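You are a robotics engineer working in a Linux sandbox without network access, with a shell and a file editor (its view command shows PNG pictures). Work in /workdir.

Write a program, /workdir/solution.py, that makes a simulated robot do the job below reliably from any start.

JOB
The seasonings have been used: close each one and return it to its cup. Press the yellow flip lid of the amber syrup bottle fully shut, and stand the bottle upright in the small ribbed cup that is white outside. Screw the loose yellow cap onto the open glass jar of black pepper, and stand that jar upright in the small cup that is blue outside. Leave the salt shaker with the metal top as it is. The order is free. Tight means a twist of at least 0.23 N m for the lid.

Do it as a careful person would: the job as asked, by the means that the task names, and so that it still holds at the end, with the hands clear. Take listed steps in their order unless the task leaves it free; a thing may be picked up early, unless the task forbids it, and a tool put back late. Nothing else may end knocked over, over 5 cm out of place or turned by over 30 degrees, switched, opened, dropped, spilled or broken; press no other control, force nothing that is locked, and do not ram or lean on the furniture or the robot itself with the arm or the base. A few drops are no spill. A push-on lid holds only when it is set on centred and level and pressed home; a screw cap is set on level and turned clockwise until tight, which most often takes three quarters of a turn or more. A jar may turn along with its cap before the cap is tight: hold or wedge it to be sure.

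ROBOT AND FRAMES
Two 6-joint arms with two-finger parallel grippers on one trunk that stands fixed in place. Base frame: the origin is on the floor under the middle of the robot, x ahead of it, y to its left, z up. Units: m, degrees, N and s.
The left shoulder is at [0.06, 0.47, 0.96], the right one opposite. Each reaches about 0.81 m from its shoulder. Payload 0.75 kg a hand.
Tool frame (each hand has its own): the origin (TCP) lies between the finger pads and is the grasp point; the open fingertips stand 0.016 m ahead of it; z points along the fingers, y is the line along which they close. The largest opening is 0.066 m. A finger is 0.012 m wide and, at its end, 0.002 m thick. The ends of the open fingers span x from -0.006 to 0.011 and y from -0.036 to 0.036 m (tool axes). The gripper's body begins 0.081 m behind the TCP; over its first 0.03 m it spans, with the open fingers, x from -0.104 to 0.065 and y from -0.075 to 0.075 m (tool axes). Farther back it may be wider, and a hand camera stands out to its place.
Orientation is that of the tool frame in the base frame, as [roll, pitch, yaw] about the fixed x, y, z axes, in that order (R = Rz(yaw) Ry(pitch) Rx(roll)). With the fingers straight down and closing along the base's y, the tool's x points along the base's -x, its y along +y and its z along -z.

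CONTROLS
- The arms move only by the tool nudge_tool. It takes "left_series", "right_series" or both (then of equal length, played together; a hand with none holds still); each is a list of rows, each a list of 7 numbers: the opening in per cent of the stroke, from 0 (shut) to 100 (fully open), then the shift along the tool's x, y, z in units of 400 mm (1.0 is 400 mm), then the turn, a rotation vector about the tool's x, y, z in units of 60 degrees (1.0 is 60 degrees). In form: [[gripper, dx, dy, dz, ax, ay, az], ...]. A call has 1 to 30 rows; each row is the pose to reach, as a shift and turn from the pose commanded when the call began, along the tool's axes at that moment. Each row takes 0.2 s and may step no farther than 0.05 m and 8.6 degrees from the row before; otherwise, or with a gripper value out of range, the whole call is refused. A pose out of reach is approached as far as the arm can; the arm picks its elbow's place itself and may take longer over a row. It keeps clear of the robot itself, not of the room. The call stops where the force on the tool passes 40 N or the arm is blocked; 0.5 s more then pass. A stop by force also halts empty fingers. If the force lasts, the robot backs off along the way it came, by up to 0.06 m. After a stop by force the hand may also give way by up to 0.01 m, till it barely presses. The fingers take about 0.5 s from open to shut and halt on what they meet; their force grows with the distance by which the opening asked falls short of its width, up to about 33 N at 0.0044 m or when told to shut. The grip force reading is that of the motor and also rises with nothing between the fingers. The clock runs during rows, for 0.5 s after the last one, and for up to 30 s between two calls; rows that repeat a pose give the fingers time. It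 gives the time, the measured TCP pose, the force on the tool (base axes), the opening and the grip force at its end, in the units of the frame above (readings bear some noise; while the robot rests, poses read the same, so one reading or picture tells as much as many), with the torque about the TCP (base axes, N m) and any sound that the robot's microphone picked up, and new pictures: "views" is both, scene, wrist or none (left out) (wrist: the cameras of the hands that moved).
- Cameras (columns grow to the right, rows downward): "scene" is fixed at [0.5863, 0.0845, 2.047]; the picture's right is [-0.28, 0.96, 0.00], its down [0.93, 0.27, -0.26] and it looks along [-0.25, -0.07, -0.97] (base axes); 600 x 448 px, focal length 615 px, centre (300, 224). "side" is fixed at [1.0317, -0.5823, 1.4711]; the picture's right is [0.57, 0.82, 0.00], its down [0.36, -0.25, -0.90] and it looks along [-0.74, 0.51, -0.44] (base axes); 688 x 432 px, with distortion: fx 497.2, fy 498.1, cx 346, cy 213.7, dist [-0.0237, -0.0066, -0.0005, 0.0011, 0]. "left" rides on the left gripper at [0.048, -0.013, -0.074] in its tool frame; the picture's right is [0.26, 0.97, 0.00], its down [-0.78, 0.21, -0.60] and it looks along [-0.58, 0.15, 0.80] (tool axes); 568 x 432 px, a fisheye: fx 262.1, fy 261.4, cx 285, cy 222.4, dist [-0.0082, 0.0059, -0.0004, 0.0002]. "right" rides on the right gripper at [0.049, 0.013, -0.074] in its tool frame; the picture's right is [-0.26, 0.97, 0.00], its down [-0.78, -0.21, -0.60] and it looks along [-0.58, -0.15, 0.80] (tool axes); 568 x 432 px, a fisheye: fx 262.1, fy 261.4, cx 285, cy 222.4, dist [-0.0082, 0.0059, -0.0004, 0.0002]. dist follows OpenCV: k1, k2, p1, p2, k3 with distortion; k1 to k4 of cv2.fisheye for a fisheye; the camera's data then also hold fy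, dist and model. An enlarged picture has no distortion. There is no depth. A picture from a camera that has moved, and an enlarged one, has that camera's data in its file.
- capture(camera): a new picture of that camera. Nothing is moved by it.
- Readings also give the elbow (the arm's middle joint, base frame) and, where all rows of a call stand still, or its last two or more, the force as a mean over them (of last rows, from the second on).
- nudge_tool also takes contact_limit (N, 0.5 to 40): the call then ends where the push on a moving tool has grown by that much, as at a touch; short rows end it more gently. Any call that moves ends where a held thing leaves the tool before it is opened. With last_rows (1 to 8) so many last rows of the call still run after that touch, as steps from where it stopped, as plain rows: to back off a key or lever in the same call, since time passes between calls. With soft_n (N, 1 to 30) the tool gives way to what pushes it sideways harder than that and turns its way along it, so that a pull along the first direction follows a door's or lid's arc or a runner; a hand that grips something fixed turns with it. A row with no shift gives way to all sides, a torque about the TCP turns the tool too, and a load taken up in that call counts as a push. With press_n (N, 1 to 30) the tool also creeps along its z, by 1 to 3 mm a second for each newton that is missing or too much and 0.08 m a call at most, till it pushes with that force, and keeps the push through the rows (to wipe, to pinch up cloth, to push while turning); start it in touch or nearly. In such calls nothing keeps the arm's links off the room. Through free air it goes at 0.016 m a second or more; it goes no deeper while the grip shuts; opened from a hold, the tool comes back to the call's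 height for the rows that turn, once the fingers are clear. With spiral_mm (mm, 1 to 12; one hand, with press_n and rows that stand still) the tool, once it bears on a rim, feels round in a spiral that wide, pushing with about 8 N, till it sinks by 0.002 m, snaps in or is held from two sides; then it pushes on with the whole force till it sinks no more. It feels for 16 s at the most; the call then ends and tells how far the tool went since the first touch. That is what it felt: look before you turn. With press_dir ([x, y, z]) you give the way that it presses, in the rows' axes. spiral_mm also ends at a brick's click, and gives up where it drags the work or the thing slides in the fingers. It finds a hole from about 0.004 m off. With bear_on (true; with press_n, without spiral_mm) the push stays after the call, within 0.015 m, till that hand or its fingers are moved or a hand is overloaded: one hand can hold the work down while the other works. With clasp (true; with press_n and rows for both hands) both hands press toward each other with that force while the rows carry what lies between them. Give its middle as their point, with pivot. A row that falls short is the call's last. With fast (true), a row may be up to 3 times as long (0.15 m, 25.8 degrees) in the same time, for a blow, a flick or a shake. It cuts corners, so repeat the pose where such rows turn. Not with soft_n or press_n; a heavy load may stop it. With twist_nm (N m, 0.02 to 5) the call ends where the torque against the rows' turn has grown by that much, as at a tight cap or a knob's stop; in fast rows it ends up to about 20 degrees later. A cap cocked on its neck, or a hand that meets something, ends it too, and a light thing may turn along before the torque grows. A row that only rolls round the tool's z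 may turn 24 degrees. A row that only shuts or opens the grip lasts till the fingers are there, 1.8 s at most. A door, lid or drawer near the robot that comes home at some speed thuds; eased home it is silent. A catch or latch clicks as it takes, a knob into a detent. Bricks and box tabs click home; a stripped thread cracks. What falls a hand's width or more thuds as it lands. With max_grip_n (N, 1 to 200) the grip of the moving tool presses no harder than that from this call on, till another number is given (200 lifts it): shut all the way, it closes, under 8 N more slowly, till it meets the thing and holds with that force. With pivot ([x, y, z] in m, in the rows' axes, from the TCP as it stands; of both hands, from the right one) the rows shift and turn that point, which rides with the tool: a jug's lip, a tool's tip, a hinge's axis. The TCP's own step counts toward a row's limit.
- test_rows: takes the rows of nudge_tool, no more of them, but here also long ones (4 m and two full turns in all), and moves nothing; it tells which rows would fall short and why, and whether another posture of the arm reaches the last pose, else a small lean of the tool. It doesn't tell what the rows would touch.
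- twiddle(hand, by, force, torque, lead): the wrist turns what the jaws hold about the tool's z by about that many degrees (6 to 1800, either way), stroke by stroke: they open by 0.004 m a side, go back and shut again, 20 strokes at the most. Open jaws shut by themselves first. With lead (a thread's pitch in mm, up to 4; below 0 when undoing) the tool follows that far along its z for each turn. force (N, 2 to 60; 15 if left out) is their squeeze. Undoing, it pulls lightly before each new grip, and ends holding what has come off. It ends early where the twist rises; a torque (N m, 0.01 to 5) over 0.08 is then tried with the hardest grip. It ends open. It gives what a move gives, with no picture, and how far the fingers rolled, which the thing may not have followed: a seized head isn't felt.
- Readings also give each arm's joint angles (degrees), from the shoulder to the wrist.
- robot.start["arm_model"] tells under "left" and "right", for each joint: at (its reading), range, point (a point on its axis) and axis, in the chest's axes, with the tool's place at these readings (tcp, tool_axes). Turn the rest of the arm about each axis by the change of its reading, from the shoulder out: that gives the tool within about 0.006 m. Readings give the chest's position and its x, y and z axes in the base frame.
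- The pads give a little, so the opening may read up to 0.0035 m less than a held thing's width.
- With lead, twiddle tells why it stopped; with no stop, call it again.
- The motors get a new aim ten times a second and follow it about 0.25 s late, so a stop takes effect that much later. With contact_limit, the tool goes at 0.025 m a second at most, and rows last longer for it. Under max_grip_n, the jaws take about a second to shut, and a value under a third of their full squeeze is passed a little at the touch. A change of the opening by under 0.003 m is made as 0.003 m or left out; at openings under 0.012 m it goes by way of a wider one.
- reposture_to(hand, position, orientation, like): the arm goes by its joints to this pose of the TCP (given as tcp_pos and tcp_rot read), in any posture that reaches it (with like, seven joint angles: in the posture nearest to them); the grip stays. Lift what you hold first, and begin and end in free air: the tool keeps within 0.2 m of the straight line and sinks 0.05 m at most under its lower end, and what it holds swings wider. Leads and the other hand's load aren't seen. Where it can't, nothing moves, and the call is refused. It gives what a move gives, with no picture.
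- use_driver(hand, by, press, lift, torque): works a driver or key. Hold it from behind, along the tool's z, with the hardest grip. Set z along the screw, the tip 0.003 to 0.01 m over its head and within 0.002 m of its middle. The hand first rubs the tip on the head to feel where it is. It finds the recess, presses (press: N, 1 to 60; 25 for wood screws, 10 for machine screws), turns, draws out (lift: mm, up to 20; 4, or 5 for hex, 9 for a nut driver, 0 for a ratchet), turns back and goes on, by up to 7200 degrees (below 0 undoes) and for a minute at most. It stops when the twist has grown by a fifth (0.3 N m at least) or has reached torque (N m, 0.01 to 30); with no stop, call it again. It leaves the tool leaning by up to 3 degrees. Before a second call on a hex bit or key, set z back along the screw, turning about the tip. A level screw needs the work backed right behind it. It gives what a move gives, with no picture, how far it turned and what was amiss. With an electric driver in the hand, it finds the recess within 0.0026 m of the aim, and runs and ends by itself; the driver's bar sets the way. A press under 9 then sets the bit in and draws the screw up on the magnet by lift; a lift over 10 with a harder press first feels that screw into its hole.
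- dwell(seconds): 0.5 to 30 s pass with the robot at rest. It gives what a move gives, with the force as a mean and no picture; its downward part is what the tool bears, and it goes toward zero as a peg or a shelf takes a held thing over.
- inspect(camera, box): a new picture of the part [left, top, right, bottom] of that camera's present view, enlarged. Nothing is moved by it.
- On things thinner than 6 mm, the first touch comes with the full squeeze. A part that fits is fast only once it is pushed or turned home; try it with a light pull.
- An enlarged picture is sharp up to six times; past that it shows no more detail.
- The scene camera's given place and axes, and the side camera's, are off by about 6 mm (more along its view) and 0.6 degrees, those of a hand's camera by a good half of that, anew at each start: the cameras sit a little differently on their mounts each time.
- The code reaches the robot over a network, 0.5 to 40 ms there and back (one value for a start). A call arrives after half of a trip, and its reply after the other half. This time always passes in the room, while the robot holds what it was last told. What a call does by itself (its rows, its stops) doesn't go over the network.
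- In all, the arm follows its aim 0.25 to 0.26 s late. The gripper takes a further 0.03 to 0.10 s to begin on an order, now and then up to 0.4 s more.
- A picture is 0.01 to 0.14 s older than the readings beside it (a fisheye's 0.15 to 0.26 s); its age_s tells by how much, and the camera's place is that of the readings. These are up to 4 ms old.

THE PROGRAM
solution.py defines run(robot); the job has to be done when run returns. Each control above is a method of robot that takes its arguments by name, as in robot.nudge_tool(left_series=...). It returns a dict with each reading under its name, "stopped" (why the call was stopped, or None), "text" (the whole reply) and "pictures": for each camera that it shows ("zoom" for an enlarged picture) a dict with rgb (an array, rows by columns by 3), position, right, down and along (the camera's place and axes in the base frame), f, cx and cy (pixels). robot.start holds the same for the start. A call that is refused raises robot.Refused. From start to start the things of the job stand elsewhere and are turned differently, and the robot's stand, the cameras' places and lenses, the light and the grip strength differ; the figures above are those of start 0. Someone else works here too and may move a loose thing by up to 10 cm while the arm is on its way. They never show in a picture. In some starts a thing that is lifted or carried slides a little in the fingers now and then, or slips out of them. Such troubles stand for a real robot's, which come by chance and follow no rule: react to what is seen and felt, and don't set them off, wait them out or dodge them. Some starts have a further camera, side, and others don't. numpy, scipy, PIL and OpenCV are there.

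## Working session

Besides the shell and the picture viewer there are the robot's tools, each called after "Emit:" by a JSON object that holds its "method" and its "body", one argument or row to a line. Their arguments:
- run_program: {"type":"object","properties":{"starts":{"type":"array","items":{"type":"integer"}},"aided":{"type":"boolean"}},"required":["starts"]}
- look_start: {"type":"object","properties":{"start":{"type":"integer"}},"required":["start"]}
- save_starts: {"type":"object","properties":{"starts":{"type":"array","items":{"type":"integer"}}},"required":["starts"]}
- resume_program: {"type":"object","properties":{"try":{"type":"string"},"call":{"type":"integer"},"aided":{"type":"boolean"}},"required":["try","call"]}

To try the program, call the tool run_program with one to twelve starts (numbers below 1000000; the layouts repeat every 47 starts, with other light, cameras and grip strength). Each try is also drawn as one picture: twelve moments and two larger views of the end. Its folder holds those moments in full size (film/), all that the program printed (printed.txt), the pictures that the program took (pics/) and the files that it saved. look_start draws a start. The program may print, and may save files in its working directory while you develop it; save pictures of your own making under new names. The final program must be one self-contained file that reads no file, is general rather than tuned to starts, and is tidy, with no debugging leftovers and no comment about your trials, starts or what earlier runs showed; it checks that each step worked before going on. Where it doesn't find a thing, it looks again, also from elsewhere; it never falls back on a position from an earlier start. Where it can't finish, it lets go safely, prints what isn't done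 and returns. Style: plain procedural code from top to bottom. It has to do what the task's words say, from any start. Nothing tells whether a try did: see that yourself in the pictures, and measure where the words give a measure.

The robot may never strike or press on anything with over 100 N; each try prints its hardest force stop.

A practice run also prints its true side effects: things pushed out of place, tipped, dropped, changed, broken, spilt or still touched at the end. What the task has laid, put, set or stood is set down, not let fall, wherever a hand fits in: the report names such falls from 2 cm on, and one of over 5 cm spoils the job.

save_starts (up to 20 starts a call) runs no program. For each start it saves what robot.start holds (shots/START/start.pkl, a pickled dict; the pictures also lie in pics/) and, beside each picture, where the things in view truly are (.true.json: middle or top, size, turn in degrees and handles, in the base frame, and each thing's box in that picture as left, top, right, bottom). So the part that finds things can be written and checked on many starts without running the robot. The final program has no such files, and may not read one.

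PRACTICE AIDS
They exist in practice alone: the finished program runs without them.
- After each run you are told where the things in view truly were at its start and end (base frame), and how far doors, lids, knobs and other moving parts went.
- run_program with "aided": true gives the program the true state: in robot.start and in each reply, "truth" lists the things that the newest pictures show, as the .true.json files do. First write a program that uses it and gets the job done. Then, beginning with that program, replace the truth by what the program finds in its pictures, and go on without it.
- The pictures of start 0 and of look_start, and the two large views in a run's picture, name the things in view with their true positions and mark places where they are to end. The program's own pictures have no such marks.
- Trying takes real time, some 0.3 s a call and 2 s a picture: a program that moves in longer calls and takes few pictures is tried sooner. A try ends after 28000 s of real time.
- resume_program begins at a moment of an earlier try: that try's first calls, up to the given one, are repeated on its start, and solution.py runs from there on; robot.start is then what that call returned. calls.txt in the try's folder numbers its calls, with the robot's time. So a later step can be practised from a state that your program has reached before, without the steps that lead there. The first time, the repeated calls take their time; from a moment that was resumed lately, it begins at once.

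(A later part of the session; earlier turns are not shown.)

```bash
cd /workdir; cat src/b_vision.py
```

```text
# ---------------------------------------------------------------- pictures

def camera_frame(picture):
    axes = np.c_[picture['right'], picture['down'], picture['along']]
    return frame(picture['position'], Rotation.from_matrix(axes).as_matrix())


def camera_pose(view, x):
    name = view['camera']
    given = pose_of(name, x, view['arms']) @ twist(x[BLOCK['shot']]) @ world['mount'][name] if name in SIDE else view['frame']
    return given @ twist(x[BLOCK[name]])


def pixels(view, points):
    """Where points given in the camera's axes fall in the picture."""
    k = view.get('dist')
    if view.get('model') == 'fisheye':
        off = np.hypot(points[..., 0], points[..., 1]) + 1e-9
        angle = np.arctan2(off, points[..., 2])
        square = np.minimum(angle * angle, 3)
        scale = angle * (1 + square * (k[0] + square * (k[1] + square * (k[2] + square * k[3])))) / off
        u, v = points[..., 0] * scale, points[..., 1] * scale
    else:
        depth = np.maximum(points[..., 2], 1e-3)
        u, v = points[..., 0] / depth, points[..., 1] / depth
        if k is not None:
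            square = np.minimum(u * u + v * v, 2)
            scale = 1 + square * (k[0] + square * (k[1] + square * k[4]))
            u, v = (u * scale + 2 * k[2] * u * v + k[3] * (square + 2 * u * u),
                    v * scale + 2 * k[3] * u * v + k[2] * (square + 2 * v * v))
    return np.stack([view['cx'] + view['f'] * u, view['cy'] + view.get('fy', view['f']) * v], -1)


def make_view(camera, picture):
    """A picture with its edges, its colours and the arms' state when it was taken."""
    view = dict(picture, camera=camera, frame=camera_frame(picture), arms={hand: arm_state(hand) for hand in SIDE})
    if camera in SIDE and picture.get('model') == 'fisheye':
        view['arms'][camera] = (view['frame'] @ inverse(world['mount'][camera]), *view['arms'][camera][1:])
    image = cv2.GaussianBlur(picture['rgb'].astype(np.float32) / 255, (0, 0), 0.7)
    grey = image[::4, ::4].reshape(-1, 3)
    grey = grey[grey.min(1) >= 0.75 * grey.max(1)]
    white = np.median(grey[grey.sum(1) >= np.percentile(grey.sum(1), 75)], axis=0) + 1e-3
    image = np.clip(image / white * 0.85, 0, 1).astype(np.float32)
    lab = cv2.cvtColor(image, cv2.COLOR_RGB2Lab) * np.float32([0.8, 1.2, 1.2])
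    view['slopes'] = cv2.Sobel(lab, cv2.CV_32F, 1, 0) / 8, cv2.Sobel(lab, cv2.CV_32F, 0, 1) / 8
    xx, xy, yy = (np.einsum('ijk,ijk->ij', view['slopes'][a], view['slopes'][b]) for a, b in ((0, 0), (0, 1), (1, 1)))
    strength = np.sqrt(np.hypot(xx - yy, 2 * xy))
    strength = strength ** 2 / (strength ** 2 + 1.0 ** 2)
    direction = np.arctan2(2 * xy, xx - yy)
    layers = [strength * ramp(np.cos(direction - k * np.pi / 8), 0.6, 0.95) for k in range(16)]
    view['edges'] = np.stack([cv2.GaussianBlur(layer.astype(np.float32), (0, 0), 0.8) for layer in layers])
    hue, saturation, value = cv2.split(cv2.cvtColor(image, cv2.COLOR_RGB2HSV))
    strong = ramp(saturation, 0.2, 0.45) * ramp(value, 0.15, 0.3) * ramp(hue, 75, 65)
    view['amber'], view['yellow'] = strong * ramp(hue, 18, 26), strong * ramp(hue, 35, 41)
    view['blue'] = cv2.dilate(ramp(abs(hue - 222), 35, 22) * ramp(saturation, 0.1, 0.28) * ramp(value, 0.1, 0.2), np.ones((3, 3)))
    view['dark'] = ramp(value, 0.6, 0.35) * (1 - view['blue'] * ramp(saturation, 0.3, 0.5))
    view['white'] = ramp(value, 0.3, 0.5) * ramp(saturation, 0.35, 0.2) * (1 - view['blue'])
    view['rim'] = np.ones(value.shape, bool)
    rows, columns = np.indices(value.shape)
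    inner = (slice(3, -3), slice(3, -3))
    view['rim'][inner] = (np.hypot(columns - view['cx'], rows - view['cy']) > 1.1 * view['f'])[inner] & (view.get('model') == 'fisheye')
    return view


def sample(image, places, *layer):
    column = np.clip(np.rint(places[..., 0]).astype(np.int32), 0, image.shape[-1] - 1)
    row = np.clip(np.rint(places[..., 1]).astype(np.int32), 0, image.shape[-2] - 1)
    return image[(*layer, row, column)]


def outline(view, points, count=None):
    """Points spread along the outline of a convex solid that is given in the camera's axes."""
    axis = unit(points.mean(0))
    across = unit(np.cross(axis, (0.6, 0.8, 0.01)))
    flat = points @ np.c_[across, np.cross(axis, across)] / np.maximum(points @ axis, 1e-3)[:, None]
    hull = cv2.convexHull(np.float32(flat * 1000), returnPoints=False)[:, 0]
    hull = np.r_[hull, hull[0]]
    length = np.r_[0, np.cumsum(np.linalg.norm(np.diff(flat[hull], axis=0), axis=1))]
    count = count or int(np.clip(length[-1] * view['f'] / 3, 24, 120))
    stops = (np.arange(count) + 0.5) * length[-1] / count
    return np.stack([np.interp(stops, length, points[hull, i]) for i in range(3)], 1)


def normals_of(places):
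    along = unit(np.roll(places, -1, 0) - np.roll(places, 1, 0))
    normals = np.c_[along[:, 1], -along[:, 0]]
    return normals * np.sign(np.sum(normals * (places - places.mean(0))))


def cover(view, depth, points, margin):
    """Enter a solid, given in the camera's axes, into a map of the nearest distances."""
    if unit(points)[:, 2].max() > 0.3 and unit(points.mean(0))[2] > 0:
        mask = np.zeros(depth.shape, np.uint8)
        border = np.int32(np.clip(np.rint(pixels(view, outline(view, points, 60))), -9999, 9999))
        cv2.fillPoly(mask, [border], 1)
        cv2.polylines(mask, [border], True, 1, margin)
        np.minimum(depth, np.linalg.norm(points.mean(0)) - 0.01, out=depth, where=mask > 0)


def robot_depth(view, x):
    """How far from the camera the robot hides what lies behind it, pixel by pixel."""
    depth = np.where(view['rim'], 0, 9).astype(np.float32)
    to_camera = inverse(camera_pose(view, x))
    for hand, (_, joints, opening) in view['arms'].items():
        tool = to_camera @ pose_of(hand, x, view['arms'])
        for sign in (1, -1):
            for sections in (FINGER, FINGER_ROOT):
                cover(view, depth, apply(tool, finger(sign, opening, sections)), 7)
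        if hand != view['camera']:
            centres, radii = arm_balls(hand, joints + x[BLOCK[hand + ' joints']], opening)
            centres = apply(to_camera, centres)
            for centre, place, radius in list(zip(centres, pixels(view, centres), radii))[10:]:
                distance = np.linalg.norm(centre)
                if centre[2] > 0.3 * distance:
                    mask = cv2.circle(np.zeros(depth.shape, np.uint8), np.int32(place), int(view['f'] * radius / distance + 3), 1, -1)
                    np.minimum(depth, distance - radius, out=depth, where=mask > 0)
    return depth


def hiding(view, x, name):
    """The nearest distances of all that may hide this thing, or this hand's fingers."""
    depth = np.where(view['rim'], 0, 9).astype(np.float32) if name in SIDE else view['robot'].copy()
    for other in world['things']:
        if other != name and (name, other) != ('bottle', 'lid') or other == 'lid' != name:
            for points in solids_of(view, x, other):
                cover(view, depth, points, 3)
    return depth


# ---------------------------------------------------------------- matching outlines

def relative(view, x, name):
    return inverse(camera_pose(view, x)) @ pose_of(name, x, view['arms'])


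def solids_of(view, x, name):
    pose = relative(view, x, name)
    return [apply(pose, points) for points in PARTS[name]]


def sensitivity(view, x, name):
    """How a thing shifts and turns in the camera's axes with each number of the state."""
    blocks = {view['camera'], 'shot'}
    for link in lineage(name) + [view['camera']] * (view['camera'] in SIDE):
        blocks |= {link + ' joints', link + ' foot'} if link in SIDE else {link}
    undo = inverse(relative(view, x, name))
    change = np.zeros((6, len(x)))
    for block in blocks:
        for i in range(BLOCK[block].start, BLOCK[block].stop):
            moved = x.copy()
            moved[i] += 1e-6
            step = relative(view, moved, name) @ undo
            change[:, i] = np.r_[step[:3, 3], step[2, 1], step[0, 2], step[1, 0]] / 1e-6
    return change


def solid_marks(view, solids, count=None):
    """The outline points of solids that the others leave free, their normals in the picture, and their solids."""
    borders = [outline(view, points, count) for points in solids]
    places = [pixels(view, border) for border in borders]
    whole = [i for i, points in enumerate(solids) if len(points) != 40]
    marks = []
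    for i, (border, place) in enumerate(zip(borders, places)):
        keep = np.ones(len(border), bool)
        for j in whole:
            if j != i and i in whole and np.linalg.norm(solids[j].mean(0)) < np.linalg.norm(solids[i].mean(0)) + 0.01:
                polygon = np.float32(places[j])
                keep &= np.array([cv2.pointPolygonTest(polygon, point, True) < -1.5 for point in place.tolist()])
        marks.append((border[keep], normals_of(place)[keep], np.full(keep.sum(), i)))
    return [np.concatenate(column) for column in zip(*marks)]


def marks_of(view, x, name):
    """The marks of a thing, or of the tips of a hand's fingers."""
    if name in PARTS:
        return solid_marks(view, solids_of(view, x, name))
    pose = relative(view, x, name)
    marks = solid_marks(view, [apply(pose, finger(sign, view['arms'][name][2], FINGER)) for sign in (1, -1)], 160)
    keep = apply(inverse(pose), marks[0])[:, 2] > -0.008
    return [column[keep] for column in marks]


def pixel_slopes(view, points):
    """How points move in the picture as they shift and turn in the camera's axes: N x 2 x 6."""
    here = pixels(view, points)
    steps = [points + 1e-6 * axis for axis in np.eye(3)] + [points + 1e-6 * np.cross(axis, points) for axis in np.eye(3)]
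    return np.stack([(pixels(view, step) - here) / 1e-6 for step in steps], 2)


def match(view, looks, pose, marks, depth, slopes, steps):
    """For each step along the slopes: how well the picture shows the marks there, and the share that is in sight."""
    points, normals, _ = marks
    distances = np.linalg.norm(points, axis=1)
    moves = (np.float32(steps) @ np.float32(slopes.reshape(-1, steps.shape[1]).T)).reshape(len(steps), -1, 2)
    moved = np.float32(pixels(view, points)) + moves
    seen = (sample(depth, moved) > distances) & (points[:, 2] > 0.1 * distances)
    layer = np.rint(np.arctan2(normals[:, 1], normals[:, 0]) * 16 / np.pi).astype(int) % 16
    score = (sample(view['edges'], moved, layer) * seen).sum(1) / np.maximum(seen.sum(1), 0.4 * len(points))
    for colour, probes, low, high in looks:
        probes = apply(pose, probes)
        moved = np.float32(pixels(view, probes)) + moves.mean(1, keepdims=True)
        free = sample(depth, moved) > np.linalg.norm(probes, axis=1)
        score = score * ramp(((sample(view[colour], moved) * free).sum(1) + (low + high) / 2) / (free.sum(1) + 1), low, high)
    return score, seen.mean(1)


def search(view, name, x, covariance):
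    """Seek a thing as far off as the filter allows: its score, its share in sight, and the filter with it found."""
    marks = marks_of(view, x, name)
    depth = hiding(view, x, name)
    if len(marks[0]) < 12 or unit(marks[0])[:, 2].mean() < 0.35:
        return 0, 0, x, covariance
    change = sensitivity(view, x, name)
    values, vectors = np.linalg.eigh(covariance)
    root = vectors * np.sqrt(np.maximum(values, 0))
    slopes = pixel_slopes(view, marks[0])
    across = np.einsum('na,nak->nk', marks[1], slopes) @ change @ root / np.sqrt(len(slopes))
    sizes, modes = np.linalg.svd(across, full_matrices=False)[1:]
    modes = root @ modes[:4].T
    slopes = slopes @ change @ modes
    looks, pose = LOOKS.get(name, ()), relative(view, x, name)
    in_sight = match(view, looks, pose, marks, depth, slopes, np.zeros((1, 4)))[1][0]
    if in_sight < 0.25:
        return 0, in_sight, x, covariance
    centre, spans = np.zeros(4), np.minimum(3.5 * sizes[:4], 80)
    for limits in ((40, 40, 1, 0), (5, 5, 5, 2), (2, 2, 2, 2)):
        counts = np.minimum(np.ceil(spans / 1.0 - 0.3), limits).astype(int)
        pitch = spans / np.maximum(counts, 1) * (counts > 0)
        steps = centre + np.stack(np.meshgrid(*[np.arange(-n, n + 1) for n in counts]), -1).reshape(-1, 4) * pitch / sizes[:4]
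        scores, shares = match(view, looks, pose, marks, depth, slopes, steps)
        best = np.argmax(scores * np.exp(-0.012 * np.sum(steps ** 2, 1)))
        centre = steps[best]
        spans = np.where(counts > 0, pitch * np.where(counts > 2, 2.0, 1.0), spans)
    known = sizes[:4] ** 2 / (sizes[:4] ** 2 + 0.7 ** 2)
    return scores[best], min(in_sight, shares[best]), x + modes @ centre, covariance - modes * known @ modes.T


def edge_offsets(view, places, normals):
    """The strength of edges across the outline at small offsets from it, peaks only."""
    offsets = np.arange(-4, 4.01, 0.25)
    probe = np.float32(places[:, None] + offsets[:, None] * normals[:, None])
    u, v = (cv2.remap(slope, probe[..., 0], probe[..., 1], cv2.INTER_CUBIC) for slope in view['slopes'])
    nu, nv = normals[:, 0, None, None], normals[:, 1, None, None]
    strength = np.maximum(np.linalg.norm(u * nu + v * nv, axis=2) - np.linalg.norm(u * nv - v * nu, axis=2), 0)
    strength[:, 1:-1] *= (strength[:, 1:-1] >= strength[:, :-2]) & (strength[:, 1:-1] > strength[:, 2:])
    strength[:, [0, -1]] = 0
    return offsets, strength ** 2 / (strength ** 2 + 1.5 ** 2) * strength ** 0.3


def refine(view, names, x):
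    """Update the filter with the outlines of these things, beginning at the state x."""
    changes = {name: sensitivity(view, x, name) for name in names}
    depths = {name: hiding(view, x, name) for name in names}
    for width in (1.8, 1.3, 1.0, 0.8, 0.8):
        information, pull = np.zeros_like(world['P']), np.zeros_like(x)
        for name in names:
            points, normals, _ = marks_of(view, x, name)
            places, distances = pixels(view, points), np.linalg.norm(points, axis=1)
            scale = view['f'] / distances.mean() / 1000
            offsets, strength = edge_offsets(view, places, normals)
            strength *= np.exp(-0.5 * (offsets / (width * max(1, 0.5 * scale))) ** 2) * (sample(depths[name], places) > distances)[:, None]
            total = strength.sum(1)
            blur = np.hypot(0.4, ROUGHNESS.get(name, 0.1) * scale)
            weights = np.diag(total / (total + 0.3) * 24 / len(points) / (1.5 * blur) ** 2)
            angles = np.arctan2(normals[:, 1], normals[:, 0])
            shared = blur * np.c_[0.8 * np.ones(len(points)), 0.5 * normals, 0.7 * np.cos(2 * angles), 0.7 * np.sin(2 * angles)]
            weighted = weights @ shared
            weights -= weighted @ np.linalg.solve(np.eye(5) + shared.T @ weighted, weighted.T)
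            rows = np.einsum('na,nak->nk', normals, pixel_slopes(view, points)) @ changes[name]
            information += rows.T @ weights @ rows
            pull += rows.T @ weights @ ((strength @ offsets) / (total + 1e-9))
            view.setdefault('marks', {})[name] = (places, normals, points, (strength @ offsets) / (total + 1e-9), total / (total + 0.3))
        covariance = np.linalg.solve(np.eye(len(x)) + world['P'] @ information, world['P'])
        x = world['x'] + covariance @ (pull + information @ (x - world['x']))
    world['x'], world['P'] = x, (covariance + covariance.T) / 2


def scan(view, name, solids, depth, spot, span):
    """The best score and pose of solids that stand on the bare counter near a spot."""
    to_camera = inverse(camera_pose(view, world['x']))
    middle = apply(to_camera @ spot, solids[0].mean(0))
    if unit(middle)[2] < 0.45 or not 0.09 < np.linalg.norm(middle) < 0.003 * view['f'] or sample(view['rim'], pixels(view, middle)):
        return 0, spot
    marks = solid_marks(view, [apply(to_camera @ spot, points) for points in solids], 36)
    slopes = pixel_slopes(view, marks[0])[:, :, :3] @ to_camera[:3, :2]
    counts = np.minimum(np.ceil(span * np.linalg.norm(slopes.mean(0), axis=0) / 1.3), 12).astype(int)
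    steps = np.stack(np.meshgrid(*[np.linspace(-span, span, 2 * n + 1) for n in counts]), -1).reshape(-1, 2)
    ground = ('white', rings((0, 1000 * BULK[name][0][0] + 10))[::3], 0.15, 0.35)
    scores, shares = match(view, LOOKS[name] + [ground], to_camera @ spot, marks, depth, slopes, steps)
    scores *= ramp(shares, 0.3, 0.7)
    return scores.max(), shifted(spot, (*steps[scores.argmax()], 0))


def lid_pose(opening):
    return frame(HINGE, turn(0, -opening))


def candidates(view, name, around):
    """The likeliest poses of a thing on the counter, all over it or around a place."""
    depth = hiding(view, world['x'], name)
    spots = [frame((x, y, COUNTER)) for x in np.arange(0.26, 0.75, 0.04) for y in np.arange(-0.68, 0.7, 0.04)
             if around is None or np.hypot(x - around[0], y - around[1]) < 0.15]
    shapes = [[points @ turn(2, yaw) for points in PARTS[name]] for yaw in np.arange(3 if name == 'bottle' else 1) * 60 * DEG]
    hits = sorted((scan(view, name, solids, depth, spot, 0.02) for spot in spots for solids in shapes), key=lambda hit: -hit[0])
    taken = [(place_of(other)[:2], 0.75 * (BULK[name][0][0] + BULK[other][0][0])) for other in world['things']
             if other in BULK and name not in lineage(other) and other not in view['missed']]
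    poses = []
    for score, pose in hits:
        if score > 0.4 * CONVINCING[name] and len(poses) < 2 and all(np.linalg.norm(pose[:2, 3] - place) > gap for place, gap in taken):
            taken.append((pose[:2, 3], 0.03))
            if name == 'bottle':
                lid = apply(world['things']['lid']['base'] if 'lid' in world['things'] else lid_pose(80 * DEG), PARTS['lid'][0])
                turned = [pose @ frame(rotation=turn(2, yaw)) for yaw in np.arange(36) * 10 * DEG]
                pose = max((scan(view, name, PARTS[name] + [lid], depth, spot, 0.008) for spot in turned), key=lambda hit: hit[0])[1]
            poses.append(pose)
    return poses


def stand(name, pose, doubt=0.008):
    """Enter a thing as standing on the counter at about this pose."""
    put_thing(name, pose, spread((doubt, doubt, 0.0002), (0.1, 0.1, 1000 * doubt if name == 'bottle' else 0)))


def detect(views, name, around=None):
    """Seek a thing in these pictures and enter it where they agree that it is; tell whether they do."""
    before = dict(world['things']), world['x'].copy(), world['P'].copy()
    best = 0.06, None, None
    for view, pose in [(view, pose) for view in views for pose in candidates(view, name, around)]:
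        stand(name, pose)
        results = [search(each, name, world['x'], world['P']) for each in views]
        votes = sum((score - CONVINCING[name] - 0.05) * ramp(share, 0.45, 0.85) for score, share, _, _ in results)
        views[-1]['notes'].append(f'?{name}@{pose[0, 3]:.2f},{pose[1, 3]:.2f} ' + ','.join(f'{r[0]:.2f}/{r[1]:.1f}' for r in results if r[1] > 0.25))
        if votes > best[0]:
            best = votes, view, pose
    world['things'], world['x'], world['P'] = before
    _, view, pose = best
    if view is None:
        return False
    stand(name, pose)
    x = search(view, name, world['x'], world['P'])[2]
    loosen(name, spread((0.1, 0.1, 0), 0))
    if name == 'bottle' and 'lid' not in world['things']:
        put_thing('lid', lid_pose(80 * DEG), spread(0.0002, (4, 0.1, 0.1)), 'bottle')
    refine(view, [name] + ['lid'] * (name == 'bottle'), x)
    return True


def track(view, names):
    """Seek the things one after the other; give the scores of those found, those missed, and the state."""
    x, covariance, found, missed = world['x'], world['P'], {}, []
    notes = []
    for name in names:
        score, share, *filtered = search(view, name, x, covariance)
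        if share > 0.25:
            notes.append(f'{name} {score:.2f}/{share:.1f}')
        if score > CONVINCING.get(name, 0.5):
            found[name] = score * share
            x, covariance = filtered
        elif share > 0.6:
            missed.append(name)
    return found, missed, x, notes


def observe(view):
    """Update the filter with the known things in a picture."""
    reset_block('shot', ERRORS['shot'])
    view['robot'] = robot_depth(view, world['x'])
    names, tries = [name for name in PARTS if name in world['things']], []
    for first in range(max(len(names), 1)):
        tries.append(track(view, [view['camera']] * (view['camera'] in SIDE) + names[first:] + names[:first]))
        if not tries[-1][1]:
            break
    view['found'], view['missed'], x, view['notes'] = max(tries, key=lambda result: sum(result[0].values()))
    refine(view, list(view['found']), x)
    view['robot'] = robot_depth(view, world['x'])
    return view


def recalibrate(views):
    """Begin the filter afresh from where it stands, and feed it all these pictures."""
    for name in world['things']:
        if name != 'lid':
            stand(name, frame((*place_of(name)[:2], COUNTER), turn(2, untwist(pose_of(name))[5])))
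    for name, sigma in ERRORS.items():
        reset_block(name, sigma)
    for view in views:
        observe(view)
```

```bash
cd /workdir; cat src/c_motion.py src/d_task.py src/e_lid.py
```

```text
# ---------------------------------------------------------------- keeping clear

# Each thing as upright cylinders (radius, top), and as balls (height, radius) when it is carried.
BULK = {'bottle': ((0.037, 0.115), (0.028, 0.14), (0.02, 0.178)), 'blue cup': ((0.045, 0.046),), 'white cup': ((0.045, 0.046),),
        'cap': ((0.02, 0.018),), 'jar': ((0.022, 0.1),), 'shaker': ((0.022, 0.09),)}


def cylinders(spare=()):
    """The things that stand about, as rows of x, y, radius and top."""
    rows = [(0.0, 0.0, 0.04, 2.0)]
    for name in world['things']:
        if name not in spare and lineage(name)[-1] not in SIDE:
            place = place_of(name)
            if name == 'lid':
                middle = apply(pose_of(name), PARTS[name][0])
                rows.append((*middle.mean(0)[:2], 0.02, middle[:, 2].max() + 0.003))
            else:
                rows += [(*place[:2], radius, place[2] + top) for radius, top in BULK[name]]
    return np.array(rows)


def load_rings(hand):
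    """What a hand carries, as rows of x, y, z in its tool frame and a radius: level discs."""
    rows = []
    for name in world['things']:
        if name in BULK and lineage(name)[-1] == hand:
            pose = inverse(pose_of(hand)) @ pose_of(name)
            rows += [(*apply(pose, (0, 0, height)), radius)
                     for (radius, _), height in zip(BULK[name], [0] + [top for _, top in BULK[name]])]
    return np.array(rows).reshape(-1, 4)


def surroundings(hand, spare=(), alone=False):
    """All that a moving hand has to keep clear of."""
    other = OTHER[hand]
    centres, radii = arm_balls(other, true_joints(other), world['reading'][other + '_gripper_width'])
    load = load_rings(other)
    centres, radii = np.r_[centres, apply(pose_of(other), load[:, :3])], np.r_[radii, load[:, 3]]
    return {'cylinders': cylinders(spare), 'other': (centres + (0, 0, 9 * alone), radii), 'load': load_rings(hand),
            'opening': STROKE * world['grip'][hand] / 100}


def clearance(hand, joints, around, floor=0.0):
    """The least gap of an arm and its load to their surroundings; the gap to the counter counts larger by floor."""
    centres, radii = arm_balls(hand, joints, around['opening'])
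    x, y, radius, top = around['cylinders'].T
    beside = np.hypot(centres[:, :1] - x, centres[:, 1:2] - y) - radius
    gaps = [np.min(np.hypot(np.maximum(beside, 0), np.maximum(centres[:, 2:] - top, 0)) - radii[:, None]),
            np.min(centres[:, 2] - radii - COUNTER - np.interp(centres[:, 0] + radii, (0.15, 0.22, 0.7, 0.74), (-0.08, -floor, -floor, 0.08)))]
    if len(around['load']):
        discs, reach = apply(forward(hand, joints), around['load'][:, :3]), around['load'][:, 3]
        beside = np.hypot(discs[:, :1] - x, discs[:, 1:2] - y) - radius - reach[:, None]
        gaps += [np.maximum(beside, discs[:, 2:] - top).min(), discs[:, 2].min() - COUNTER + floor]
        centres, radii = np.r_[centres, discs], np.r_[radii, reach]
    others, sizes = around['other']
    return min(*gaps, np.min(np.linalg.norm(centres[:, None] - others, axis=2) - radii[:, None] - sizes))


# ---------------------------------------------------------------- moving

# A joint at rest trails its aim by LAG, give or take BAND in the way that it last went.
LAG = np.array([0.1, -1.0, 0.1, 0, -0.2, 0.05]) * DEG
BAND = np.array([0.2, 1.0, 0.55, 0.3, 0.25, 0.2]) * DEG
HOME = np.array([0, -20, 90, 0, 95, 0]) * DEG


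class Trouble(Exception):
    """A step did not go as it should."""


def hand_pose(position, heading, tilt, roll=0):
    """A tool pose with the fingers tilted from straight down toward the heading."""
    return frame(position, turn(2, heading) @ turn(1, -tilt) @ np.diag([-1.0, 1, -1]) @ turn(2, roll))


def bearing(hand, position):
    offset = position[:2] - shoulder(hand)[:2]
    return np.arctan2(offset[1], offset[0])


def foot(hand):
    return frame(shoulder(hand)) @ twist(world['x'][BLOCK[hand + ' foot']]) @ frame(-shoulder(hand))


def true_joints(hand):
    pose, joints, _ = arm_state(hand)
    exact = backward(hand, pose, joints)
    exact = exact if exact is not None and abs(exact - joints).max() < 1.5 * DEG else joints
    return exact + world['x'][BLOCK[hand + ' joints']]


def joints_for(hand, pose, near=np.zeros(6), margin=0):
    """The true joint angles for a true tool pose; None if the arm cannot get there."""
    joints = backward(hand, inverse(foot(hand)) @ pose, near)
    if joints is None:
        return None
    read = joints - world['x'][BLOCK[hand + ' joints']]
    return joints if np.all((LIMITS[0] + margin < read) & (read < LIMITS[1] - margin)) else None


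def between(start, end, step):
    """Poses along the straight way from one pose to another."""
    spin = Rotation.from_matrix(start[:3, :3].T @ end[:3, :3]).as_rotvec()
    shift = end[:3, 3] - start[:3, 3]
    count = int(max(np.linalg.norm(shift), 0.12 * np.linalg.norm(spin)) / step + 1)
    return [shifted(start @ twist((0, 0, 0, *spin * k / count)), shift * k / count) for k in range(1, count + 1)]


def call(control, **arguments):
    reply = getattr(world['robot'], control)(**arguments)
    world['reading'] = reply
    return reply


def play(hand, path, rest=1, **options):
    """Take the arm through these true joint angles, taking up the slack of each joint that turns round."""
    offsets = world['x'][BLOCK[hand + ' joints']]
    while True:
        start = last = true_joints(hand) - offsets
        slack = world['slack'][hand]
        origin = previous = forward(hand, start + LAG + slack)
        rows = []
        while path and len(rows) < 24:
            joints, path = path[0] - offsets, path[1:]
            moving = abs(joints - last) > 0.08 * DEG
            last = np.where(moving, joints, last)
            slack = np.where(moving, np.sign(joints - (start if not rows else before)) * BAND, slack)
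            before = last
            aim = forward(hand, last + LAG + slack)
            steps = int(max(abs(untwist(inverse(previous) @ aim)).reshape(2, 3).sum(1) / (0.055, 9 * DEG)) * 1.15) + 1
            rows += [untwist(inverse(origin) @ previous @ twist(untwist(inverse(previous) @ aim) * k / steps)) for k in range(1, steps + 1)]
            previous = aim
        rows = rows or [np.zeros(6)]
        rows += rows[-1:] * min(rest * (not path), 30 - len(rows))
        series = [[float(world['grip'][hand]), *(row[:3] / 0.4).tolist(), *(row[3:] / (60 * DEG)).tolist()] for row in rows]
        reply = call('nudge_tool', **{hand + '_series': series}, **options)
        went = true_joints(hand) - offsets - start
        world['slack'][hand] = np.clip(slack + last - start - went, -BAND, BAND)
        if reply['stopped'] or not path:
            return reply


def glide(hand, *poses, step=0.008, **options):
    """Move the tool in straight lines through these poses."""
    path, start = [true_joints(hand)], pose_of(hand)
    for end in poses:
        for pose in between(start, end, step):
            path.append(joints_for(hand, pose, path[-1], -2 * DEG))
            if path[-1] is None:
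                raise Trouble(f'the {hand} arm does not reach')
        start = end
    return play(hand, path[1:], **options)


def settle(hand, pose, within=0.0012, tries=6):
    """Creep to a pose until the readings are this near to it; give how far off they stay."""
    for attempt in range(tries + 1):
        miss = untwist(inverse(pose) @ pose_of(hand))
        miss = max(np.linalg.norm(miss[:3]), 0.08 * np.linalg.norm(miss[3:]))
        if miss < within or attempt == tries:
            return miss
        before = true_joints(hand)
        glide(hand, pose)
        stuck = abs(true_joints(hand) - before) < 0.06 * DEG
        world['slack'][hand] *= np.where(stuck, 0.75, 1)


def joint_steps(start, end, step):
    count = int(np.max(abs(end - start) * (0.6, 0.6, 0.5, 0.25, 0.25, 0.22)) / step + 1)
    return list(np.linspace(start, end, count + 1)[1:])


def route(hand, goal, gap):
    """Joint angles along a clear way to the goal, on which a load stays upright."""
    around, start = surroundings(hand), true_joints(hand)
    gap = min(gap, 0.8 * clearance(hand, start, around), 0.8 * clearance(hand, goal, around))
    upright = forward(hand, start)[2, :3]
    chance = np.random.default_rng(0)
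    for attempt in range(600):
        stops = [start]
        wide = min(0.03 + 0.001 * attempt, 0.25)
        for share in () if attempt == 0 else (0.5,) if attempt % 2 else (0.15, 0.85):
            pose = forward(hand, start + (goal - start) * share)
            shift = wide * chance.uniform((-1, -1, 0), (0.5, 1, 0.5 if len(around['load']) else 1))
            stops.append(joints_for(hand, foot(hand) @ shifted(pose, shift), start + (goal - start) * share, 3 * DEG))
        if any(stop is None for stop in stops):
            continue
        stops.append(goal)
        path = [joints for a, b in zip(stops, stops[1:]) for joints in joint_steps(a, b, 0.022)]
        if all(clearance(hand, joints, around) >= gap
               and (not len(around['load']) or forward(hand, joints)[2, :3] @ upright > np.cos(12 * DEG)) for joints in path[::-1]):
            return path
    raise Trouble(f'no clear way for the {hand} arm')


def travel(hand, goal, gap=0.025):
    """Go to a pose, or to joint angles, by a clear way."""
    if goal.ndim == 2:
        goal = joints_for(hand, goal)
    if goal is None:
        raise Trouble(f'the {hand} arm does not reach')
    reply = play(hand, route(hand, goal, gap))
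    if reply['stopped']:
        raise Trouble(f'the {hand} arm was stopped on its way')


def set_grip(hand, width, **options):
    """Open or shut the fingers to this width; give the width that they come to."""
    world['grip'][hand] = np.clip(100 * width / STROKE, 0, 100)
    return play(hand, [], **options)[hand + '_gripper_width']


def shoot(camera):
    return make_view(camera, world['robot'].capture(camera=camera)['pictures'][camera])


def look(camera):
    """Take a picture and update the filter with it; what is not in its place is sought around it."""
    if camera in SIDE:
        loosen(camera + ' joints', np.full(6, 0.06 * DEG))
    view = observe(shoot(camera))
    for name in view['missed']:
        if name in BULK and not world['things'][name]['parent'] and detect([view], name, place_of(name)):
            view['found'][name] = 1
    return view['found']


# ---------------------------------------------------------------- finding the things

# Places above the counter to look from, for the left hand: the tool's position, its heading and its tilt.
LOOKOUTS = [((0.37, 0.36, 1.19), -10, 20), ((0.36, 0.20, 1.19), -50, 30), ((0.34, 0.10, 1.19), -15, 22)]


def identify(views):
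    """Find the things that are still unknown in these pictures: first those with a telling colour."""
    for view in views:
        observe(view)
    for name in ('bottle', 'cap', 'blue cup', 'white cup', 'jar', 'shaker'):
        if name not in world['things'] and detect([view for view in views if view['camera'] in SIDE], name):
            for view in views:
                observe(view)


def survey():
    for hand in SIDE:
        travel(hand, HOME)
    scene = observe(shoot('scene'))
    for name in ('bottle', 'cap', 'blue cup'):
        detect([scene], name)
    views = [scene]
    for hand, side in SIDE.items():
        for position, heading, tilt in LOOKOUTS:
            travel(hand, hand_pose(np.multiply(position, (1, side, 1)), side * heading * DEG, tilt * DEG), 0.04)
            views.append(shoot(hand))
        travel(hand, HOME)
    identify(views)


# ---------------------------------------------------------------- the flip lid

def lid_opening():
    return -untwist(inverse(pose_of('bottle')) @ pose_of('lid'))[3]


def lid_stroke(rotation):
    """Poses in which the shut fingers push the lid down, and how far the fingertip has to stand off it."""
    edges = finger(1, 0, FINGER)
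    edges = np.vstack([np.linspace(edges[i], edges[j], 24) for i, j in ((1, 9), (3, 11), (0, 4), (2, 6))])
    edges = np.r_[edges, edges * (1, -1, 1)] @ rotation.T
    tip = rotation @ (0.006, 0, 0.0168)
    poses, worst = [], 0
    for opening in np.linspace(lid_opening() + 12 * DEG, 0, 13):
        lid = pose_of('bottle') @ lid_pose(opening)
        position = apply(lid, (0, -0.027, 0.0095)) - tip
        x, y, z = apply(inverse(lid), edges + position).T
        off = np.max(0.0095 - z[np.hypot(x, y + 0.0195) < 0.021])
        poses.append(frame(position + off * lid[:3, 2], rotation))
        worst = max(worst, off)
    return poses, worst


def room(hand, poses, around, margin=4 * DEG):
    """The least clearance over these poses of a hand; None if it does not reach them all in one posture."""
    path = [np.zeros(6)]
    for pose in poses:
        path.append(joints_for(hand, pose, path[-1], margin))
        if path[-1] is None or abs(path[-1][4]) < 12 * DEG or abs(path[-1][3]) > 100 * DEG:
            return None
    return min(clearance(hand, joints, around) for joints in path[1:])


def plan_lid():
    """The hand and its rotation that suit best for shutting the lid."""
    options = []
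    for hand in SIDE:
        around = dict(surroundings(hand, ('bottle', 'lid'), alone=True), opening=0)
        for tilt in range(10, 81, 10):
            for swing in range(-60, 61, 20):
                rotation = hand_pose(UP, bearing(hand, place_of('bottle')) + swing * DEG, tilt * DEG)[:3, :3]
                poses, off = lid_stroke(rotation)
                gap = room(hand, [shifted(poses[0], 0.035 * UP), *poses[::4], shifted(poses[-1], -0.04 * UP)], around)
                if gap is not None and gap > 0.004:
                    distance = np.linalg.norm(poses[-1][:3, 3] - shoulder(hand))
                    options.append((off / 0.01 + tilt / 60 + abs(swing) / 60 + distance / 0.1, hand, rotation))
    if not options:
        raise Trouble('neither hand reaches the lid')
    return min(options, key=lambda option: option[0])[1:]
```

```bash
cd /workdir; cat dev/harness.py dev/build.sh dev/exp.py dev/off.py dev/mo.py; ls runs
```

```text
"""Development wrapper: logs calls, draws overlays, keeps checkpoints."""
import sys,pickle,time,traceback,os,copy
sys.path.insert(0,'/workdir/dev')
import numpy as np,cv2
import sol
from sol import *
from off import draw,true_poses,NAMES
np.set_printoptions(precision=1,suppress=True,linewidth=220)
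H={'n':0,'T':{},'log':[],'f':None,'pic':0}
def say(*a):
    print('[%d]'%H['n'],*a,file=H['f'],flush=True)
def fmt(v,k=1,p=1): return '('+' '.join('%.*f'%(p,a*k) for a in v)+')'
class Spy:
    def __init__(s,r): s._r=r; s.start=r.start; s.Refused=r.Refused
    def __getattr__(s,k):
        f=getattr(s._r,k)
        def g(**a):
            r=f(**a); H['n']+=1
            if 'truth' in r: H['truth']=r['truth']; true_poses(r['truth'],H['T'])
            H['log'].append((k,a,{x:y for x,y in r.items() if x not in('truth',)}))
            if 'left_tcp_pos' in r:
                sol.world['reading']=r
                h=a.get('hand') or ('left' if 'left_series' in a else 'right')
                o={x:(np.round(y,2).tolist() if not isinstance(y,(str,bool)) else y) for x,y in a.items() if 'series' not in x and x!='hand'}
                P=sol.pose_of(h); head=r['text'].split('\n'); extra=[l for l in head if not l.startswith(('left','right','chest','time','taken'))]
                say(k[:5],h[0],len(a.get(h+'_series',[])),o or '',fmt(P[:3,3],1000),'F',fmt(r[h+'_ft_force'],1,0),'Mz',r[h+'_moment'][2],'w%.1f'%(1000*r[h+'_gripper_width']),r['stopped'] or '',' | '.join(extra)[:400])
            return r
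        return g
def errors(names=None):
    out=''
    for n in names or sol.world['things']:
        if n in H['T'] and not sol.world['things'][n]['parent']:
            e=(sol.place_of(n)-H['T'][n][:3,3])*1000; out+=' %s%s'%(n[:2],fmt(e[:2]))
    return out
_observe=sol.observe; _detect=sol.detect; _make=sol.make_view
def make_view(c,p):
    v=_make(c,p); v['n']=H['n']; return v
def observe(v):
    t=time.time(); _observe(v)
    say('LOOK',v['n'],v['camera'],' '.join(v['notes']),'| err',errors(),'%.1fs'%(time.time()-t))
    cv2.imwrite(H.get('dir','.')+'/o_%03d_%s.jpg'%(v['n'],v['camera']),draw(v,v['found']))
    return v
def detect(views,name,*a):
    views[-1]['notes']=[]; t=time.time(); r=_detect(views,name,*a)
    say('DETECT',name,r,' '.join(views[-1]['notes']),errors([name]) if r else '','%.1fs'%(time.time()-t)); return r
sol.observe=observe; sol.detect=detect; sol.make_view=make_view
def checkpoint(tag):
    pickle.dump((H['n'],{k:v for k,v in sol.world.items() if k!='robot'},H['T']),open('cp_%s.pkl'%tag,'wb')); say('CHECKPOINT',tag)
def restore(robot,path):
    H['n'],w,H['T']=pickle.load(open(path,'rb')); sol.world.update(w,robot=robot,reading=robot.start)
def go(robot,f):
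    H['f']=open('log.txt','w'); spy=Spy(robot); H['log'].append(('start',{},robot.start))
    if 'truth' in robot.start: true_poses(robot.start['truth'],H['T'])
    try: f(spy)
    except Exception: traceback.print_exc(limit=-3,file=sys.stdout); say(traceback.format_exc())
    pickle.dump((H['log'],H['T']),open('log.pkl','wb'))
def offline(run,tag):
    """Load a checkpoint with the reading that went with it."""
    import types
    L,T=pickle.load(open(f'/workdir/runs/{run}/log.pkl','rb'))
    H['f']=sys.stdout; H['n'],w,H['T']=pickle.load(open(f'/workdir/runs/{run}/cp_{tag}.pkl','rb'))
    sol.world.update(w); return L
#!/bin/bash
cd /workdir; cat src/[a-z]_*.py > dev/sol.py
import harness,sol
from harness import *
from sol import *
def f(robot):
    begin(robot); rng=np.random.default_rng(1); D=[]
    for hand,pose in (('left',hand_pose((0.40,0.12,1.15),-0.8,0.15)),('right',hand_pose((0.55,-0.42,1.15),0.1,0.9))):
        travel(hand,HOME); travel(hand,pose); q0=true_joints(hand); cmd=q0+LAG+world['slack'][hand]
        for i in range(90):
            q=true_joints(hand); r0=world['reading']
            d=rng.normal(size=6)*np.array([0.5,1.3,0.9,0.6,0.6,0.5])*DEG*(rng.random(6)<0.8)-0.3*(q-q0)
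            n=2; row=untwist(inverse(forward(hand,cmd))@forward(hand,cmd+d)); cmd=cmd+d
            rows=[[100.0,*(row[:3]*k/0.4).tolist(),*(row[3:]*k/(60*DEG)).tolist()] for k in (0.5,1,1,1)]
            r=call('nudge_tool',**{hand+'_series':rows})
            D.append((hand,q,d,true_joints(hand)-q,cmd-d-q,r0.get(hand+'_mean force',r0[hand+'_ft_force'])))
        for i in range(3): r=call('dwell',seconds=2); say('creep',(cmd-true_joints(hand))/DEG*10)
        travel(hand,HOME)
    pickle.dump(D,open('sysid.pkl','wb'))
import sys,pickle,json,glob,time,types
sys.path.insert(0,'/workdir/dev')
import numpy as np,cv2
import sol
from sol import *
np.set_printoptions(precision=2,suppress=True,linewidth=200)
NAMES={'cane syrup bottle':'bottle','spice jar':'jar','lid':'cap','drippings dish':'white cup','ramekin':'blue cup','salt shaker':'shaker'}
def true_poses(lst,T=None):
    T={} if T is None else T
    lst=lst['things'] if isinstance(lst,dict) else lst
    for t in lst:
        if t['name'] in NAMES and 'top' not in t and 'centre' in t:
            T[NAMES[t['name']]]=frame((*t['centre'][:2],COUNTER),turn(2,t.get('yaw',0)*DEG))
    return T
def shot_truth(s):
    T={}
    for k in (s,s+47,s-47):
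        for f in glob.glob(f'/workdir/shots/{k}/pics/*.true.json'): true_poses(json.load(open(f)),T)
    if 'cap' not in T and 'shaker' in T: T['cap']=shifted(T['shaker'],(0,0.59,0))
    return T
def start(r):
    begin(types.SimpleNamespace(start=r))
def draw(view,names=None,x=None):
    x=world['x'] if x is None else x
    im=cv2.resize(view['rgb'][:,:,::-1],None,fx=2,fy=2,interpolation=cv2.INTER_CUBIC)
    for n in list(world['things'])+[view['camera']]*(view['camera'] in SIDE):
        pts=marks_of(view,x,n)[0]; d=hiding(view,x,n); uv=pixels(view,pts); ok=(sample(d,uv)>np.linalg.norm(pts,axis=1))&(pts[:,2]>0)
        for a in uv[ok]: cv2.circle(im,tuple(np.int32((a*2+0.5)*16)),18,(0,200,0) if names is None or n in names else (0,0,255),-1,cv2.LINE_AA,4)
    return im
import sys,cv2,numpy as np
# usage: mo.py out cols width files...
out,cols,w=sys.argv[1],int(sys.argv[2]),int(sys.argv[3])
ims=[]
for f in sys.argv[4:]:
    im=cv2.imread(f); h=int(w*0.76)
    s=min(w/im.shape[1],h/im.shape[0]); im=cv2.resize(im,None,fx=s,fy=s,interpolation=cv2.INTER_AREA if s<1 else cv2.INTER_CUBIC)
    c=np.zeros((h,w,3),np.uint8); c[:im.shape[0],:im.shape[1]]=im[:h,:w]
    cv2.putText(c,'/'.join(f.split('/')[-3:]).replace('/pics','').replace('.png','')[-30:],(3,14),0,0.45,(0,255,0),1)
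    ims.append(c)
while len(ims)%cols: ims.append(np.zeros_like(ims[0]))
cv2.imwrite(out,np.vstack([np.hstack(ims[i:i+cols]) for i in range(0,len(ims),cols)]))
004_start0
005_start0
006_start0
006_start37
006_start5
007_start0
007_start24
007_start47
007_start6
008_start0
008_start12
008_start16
008_start3
008_start31
008_start6
009_start0
009_start31
010_start0
011_start1
```

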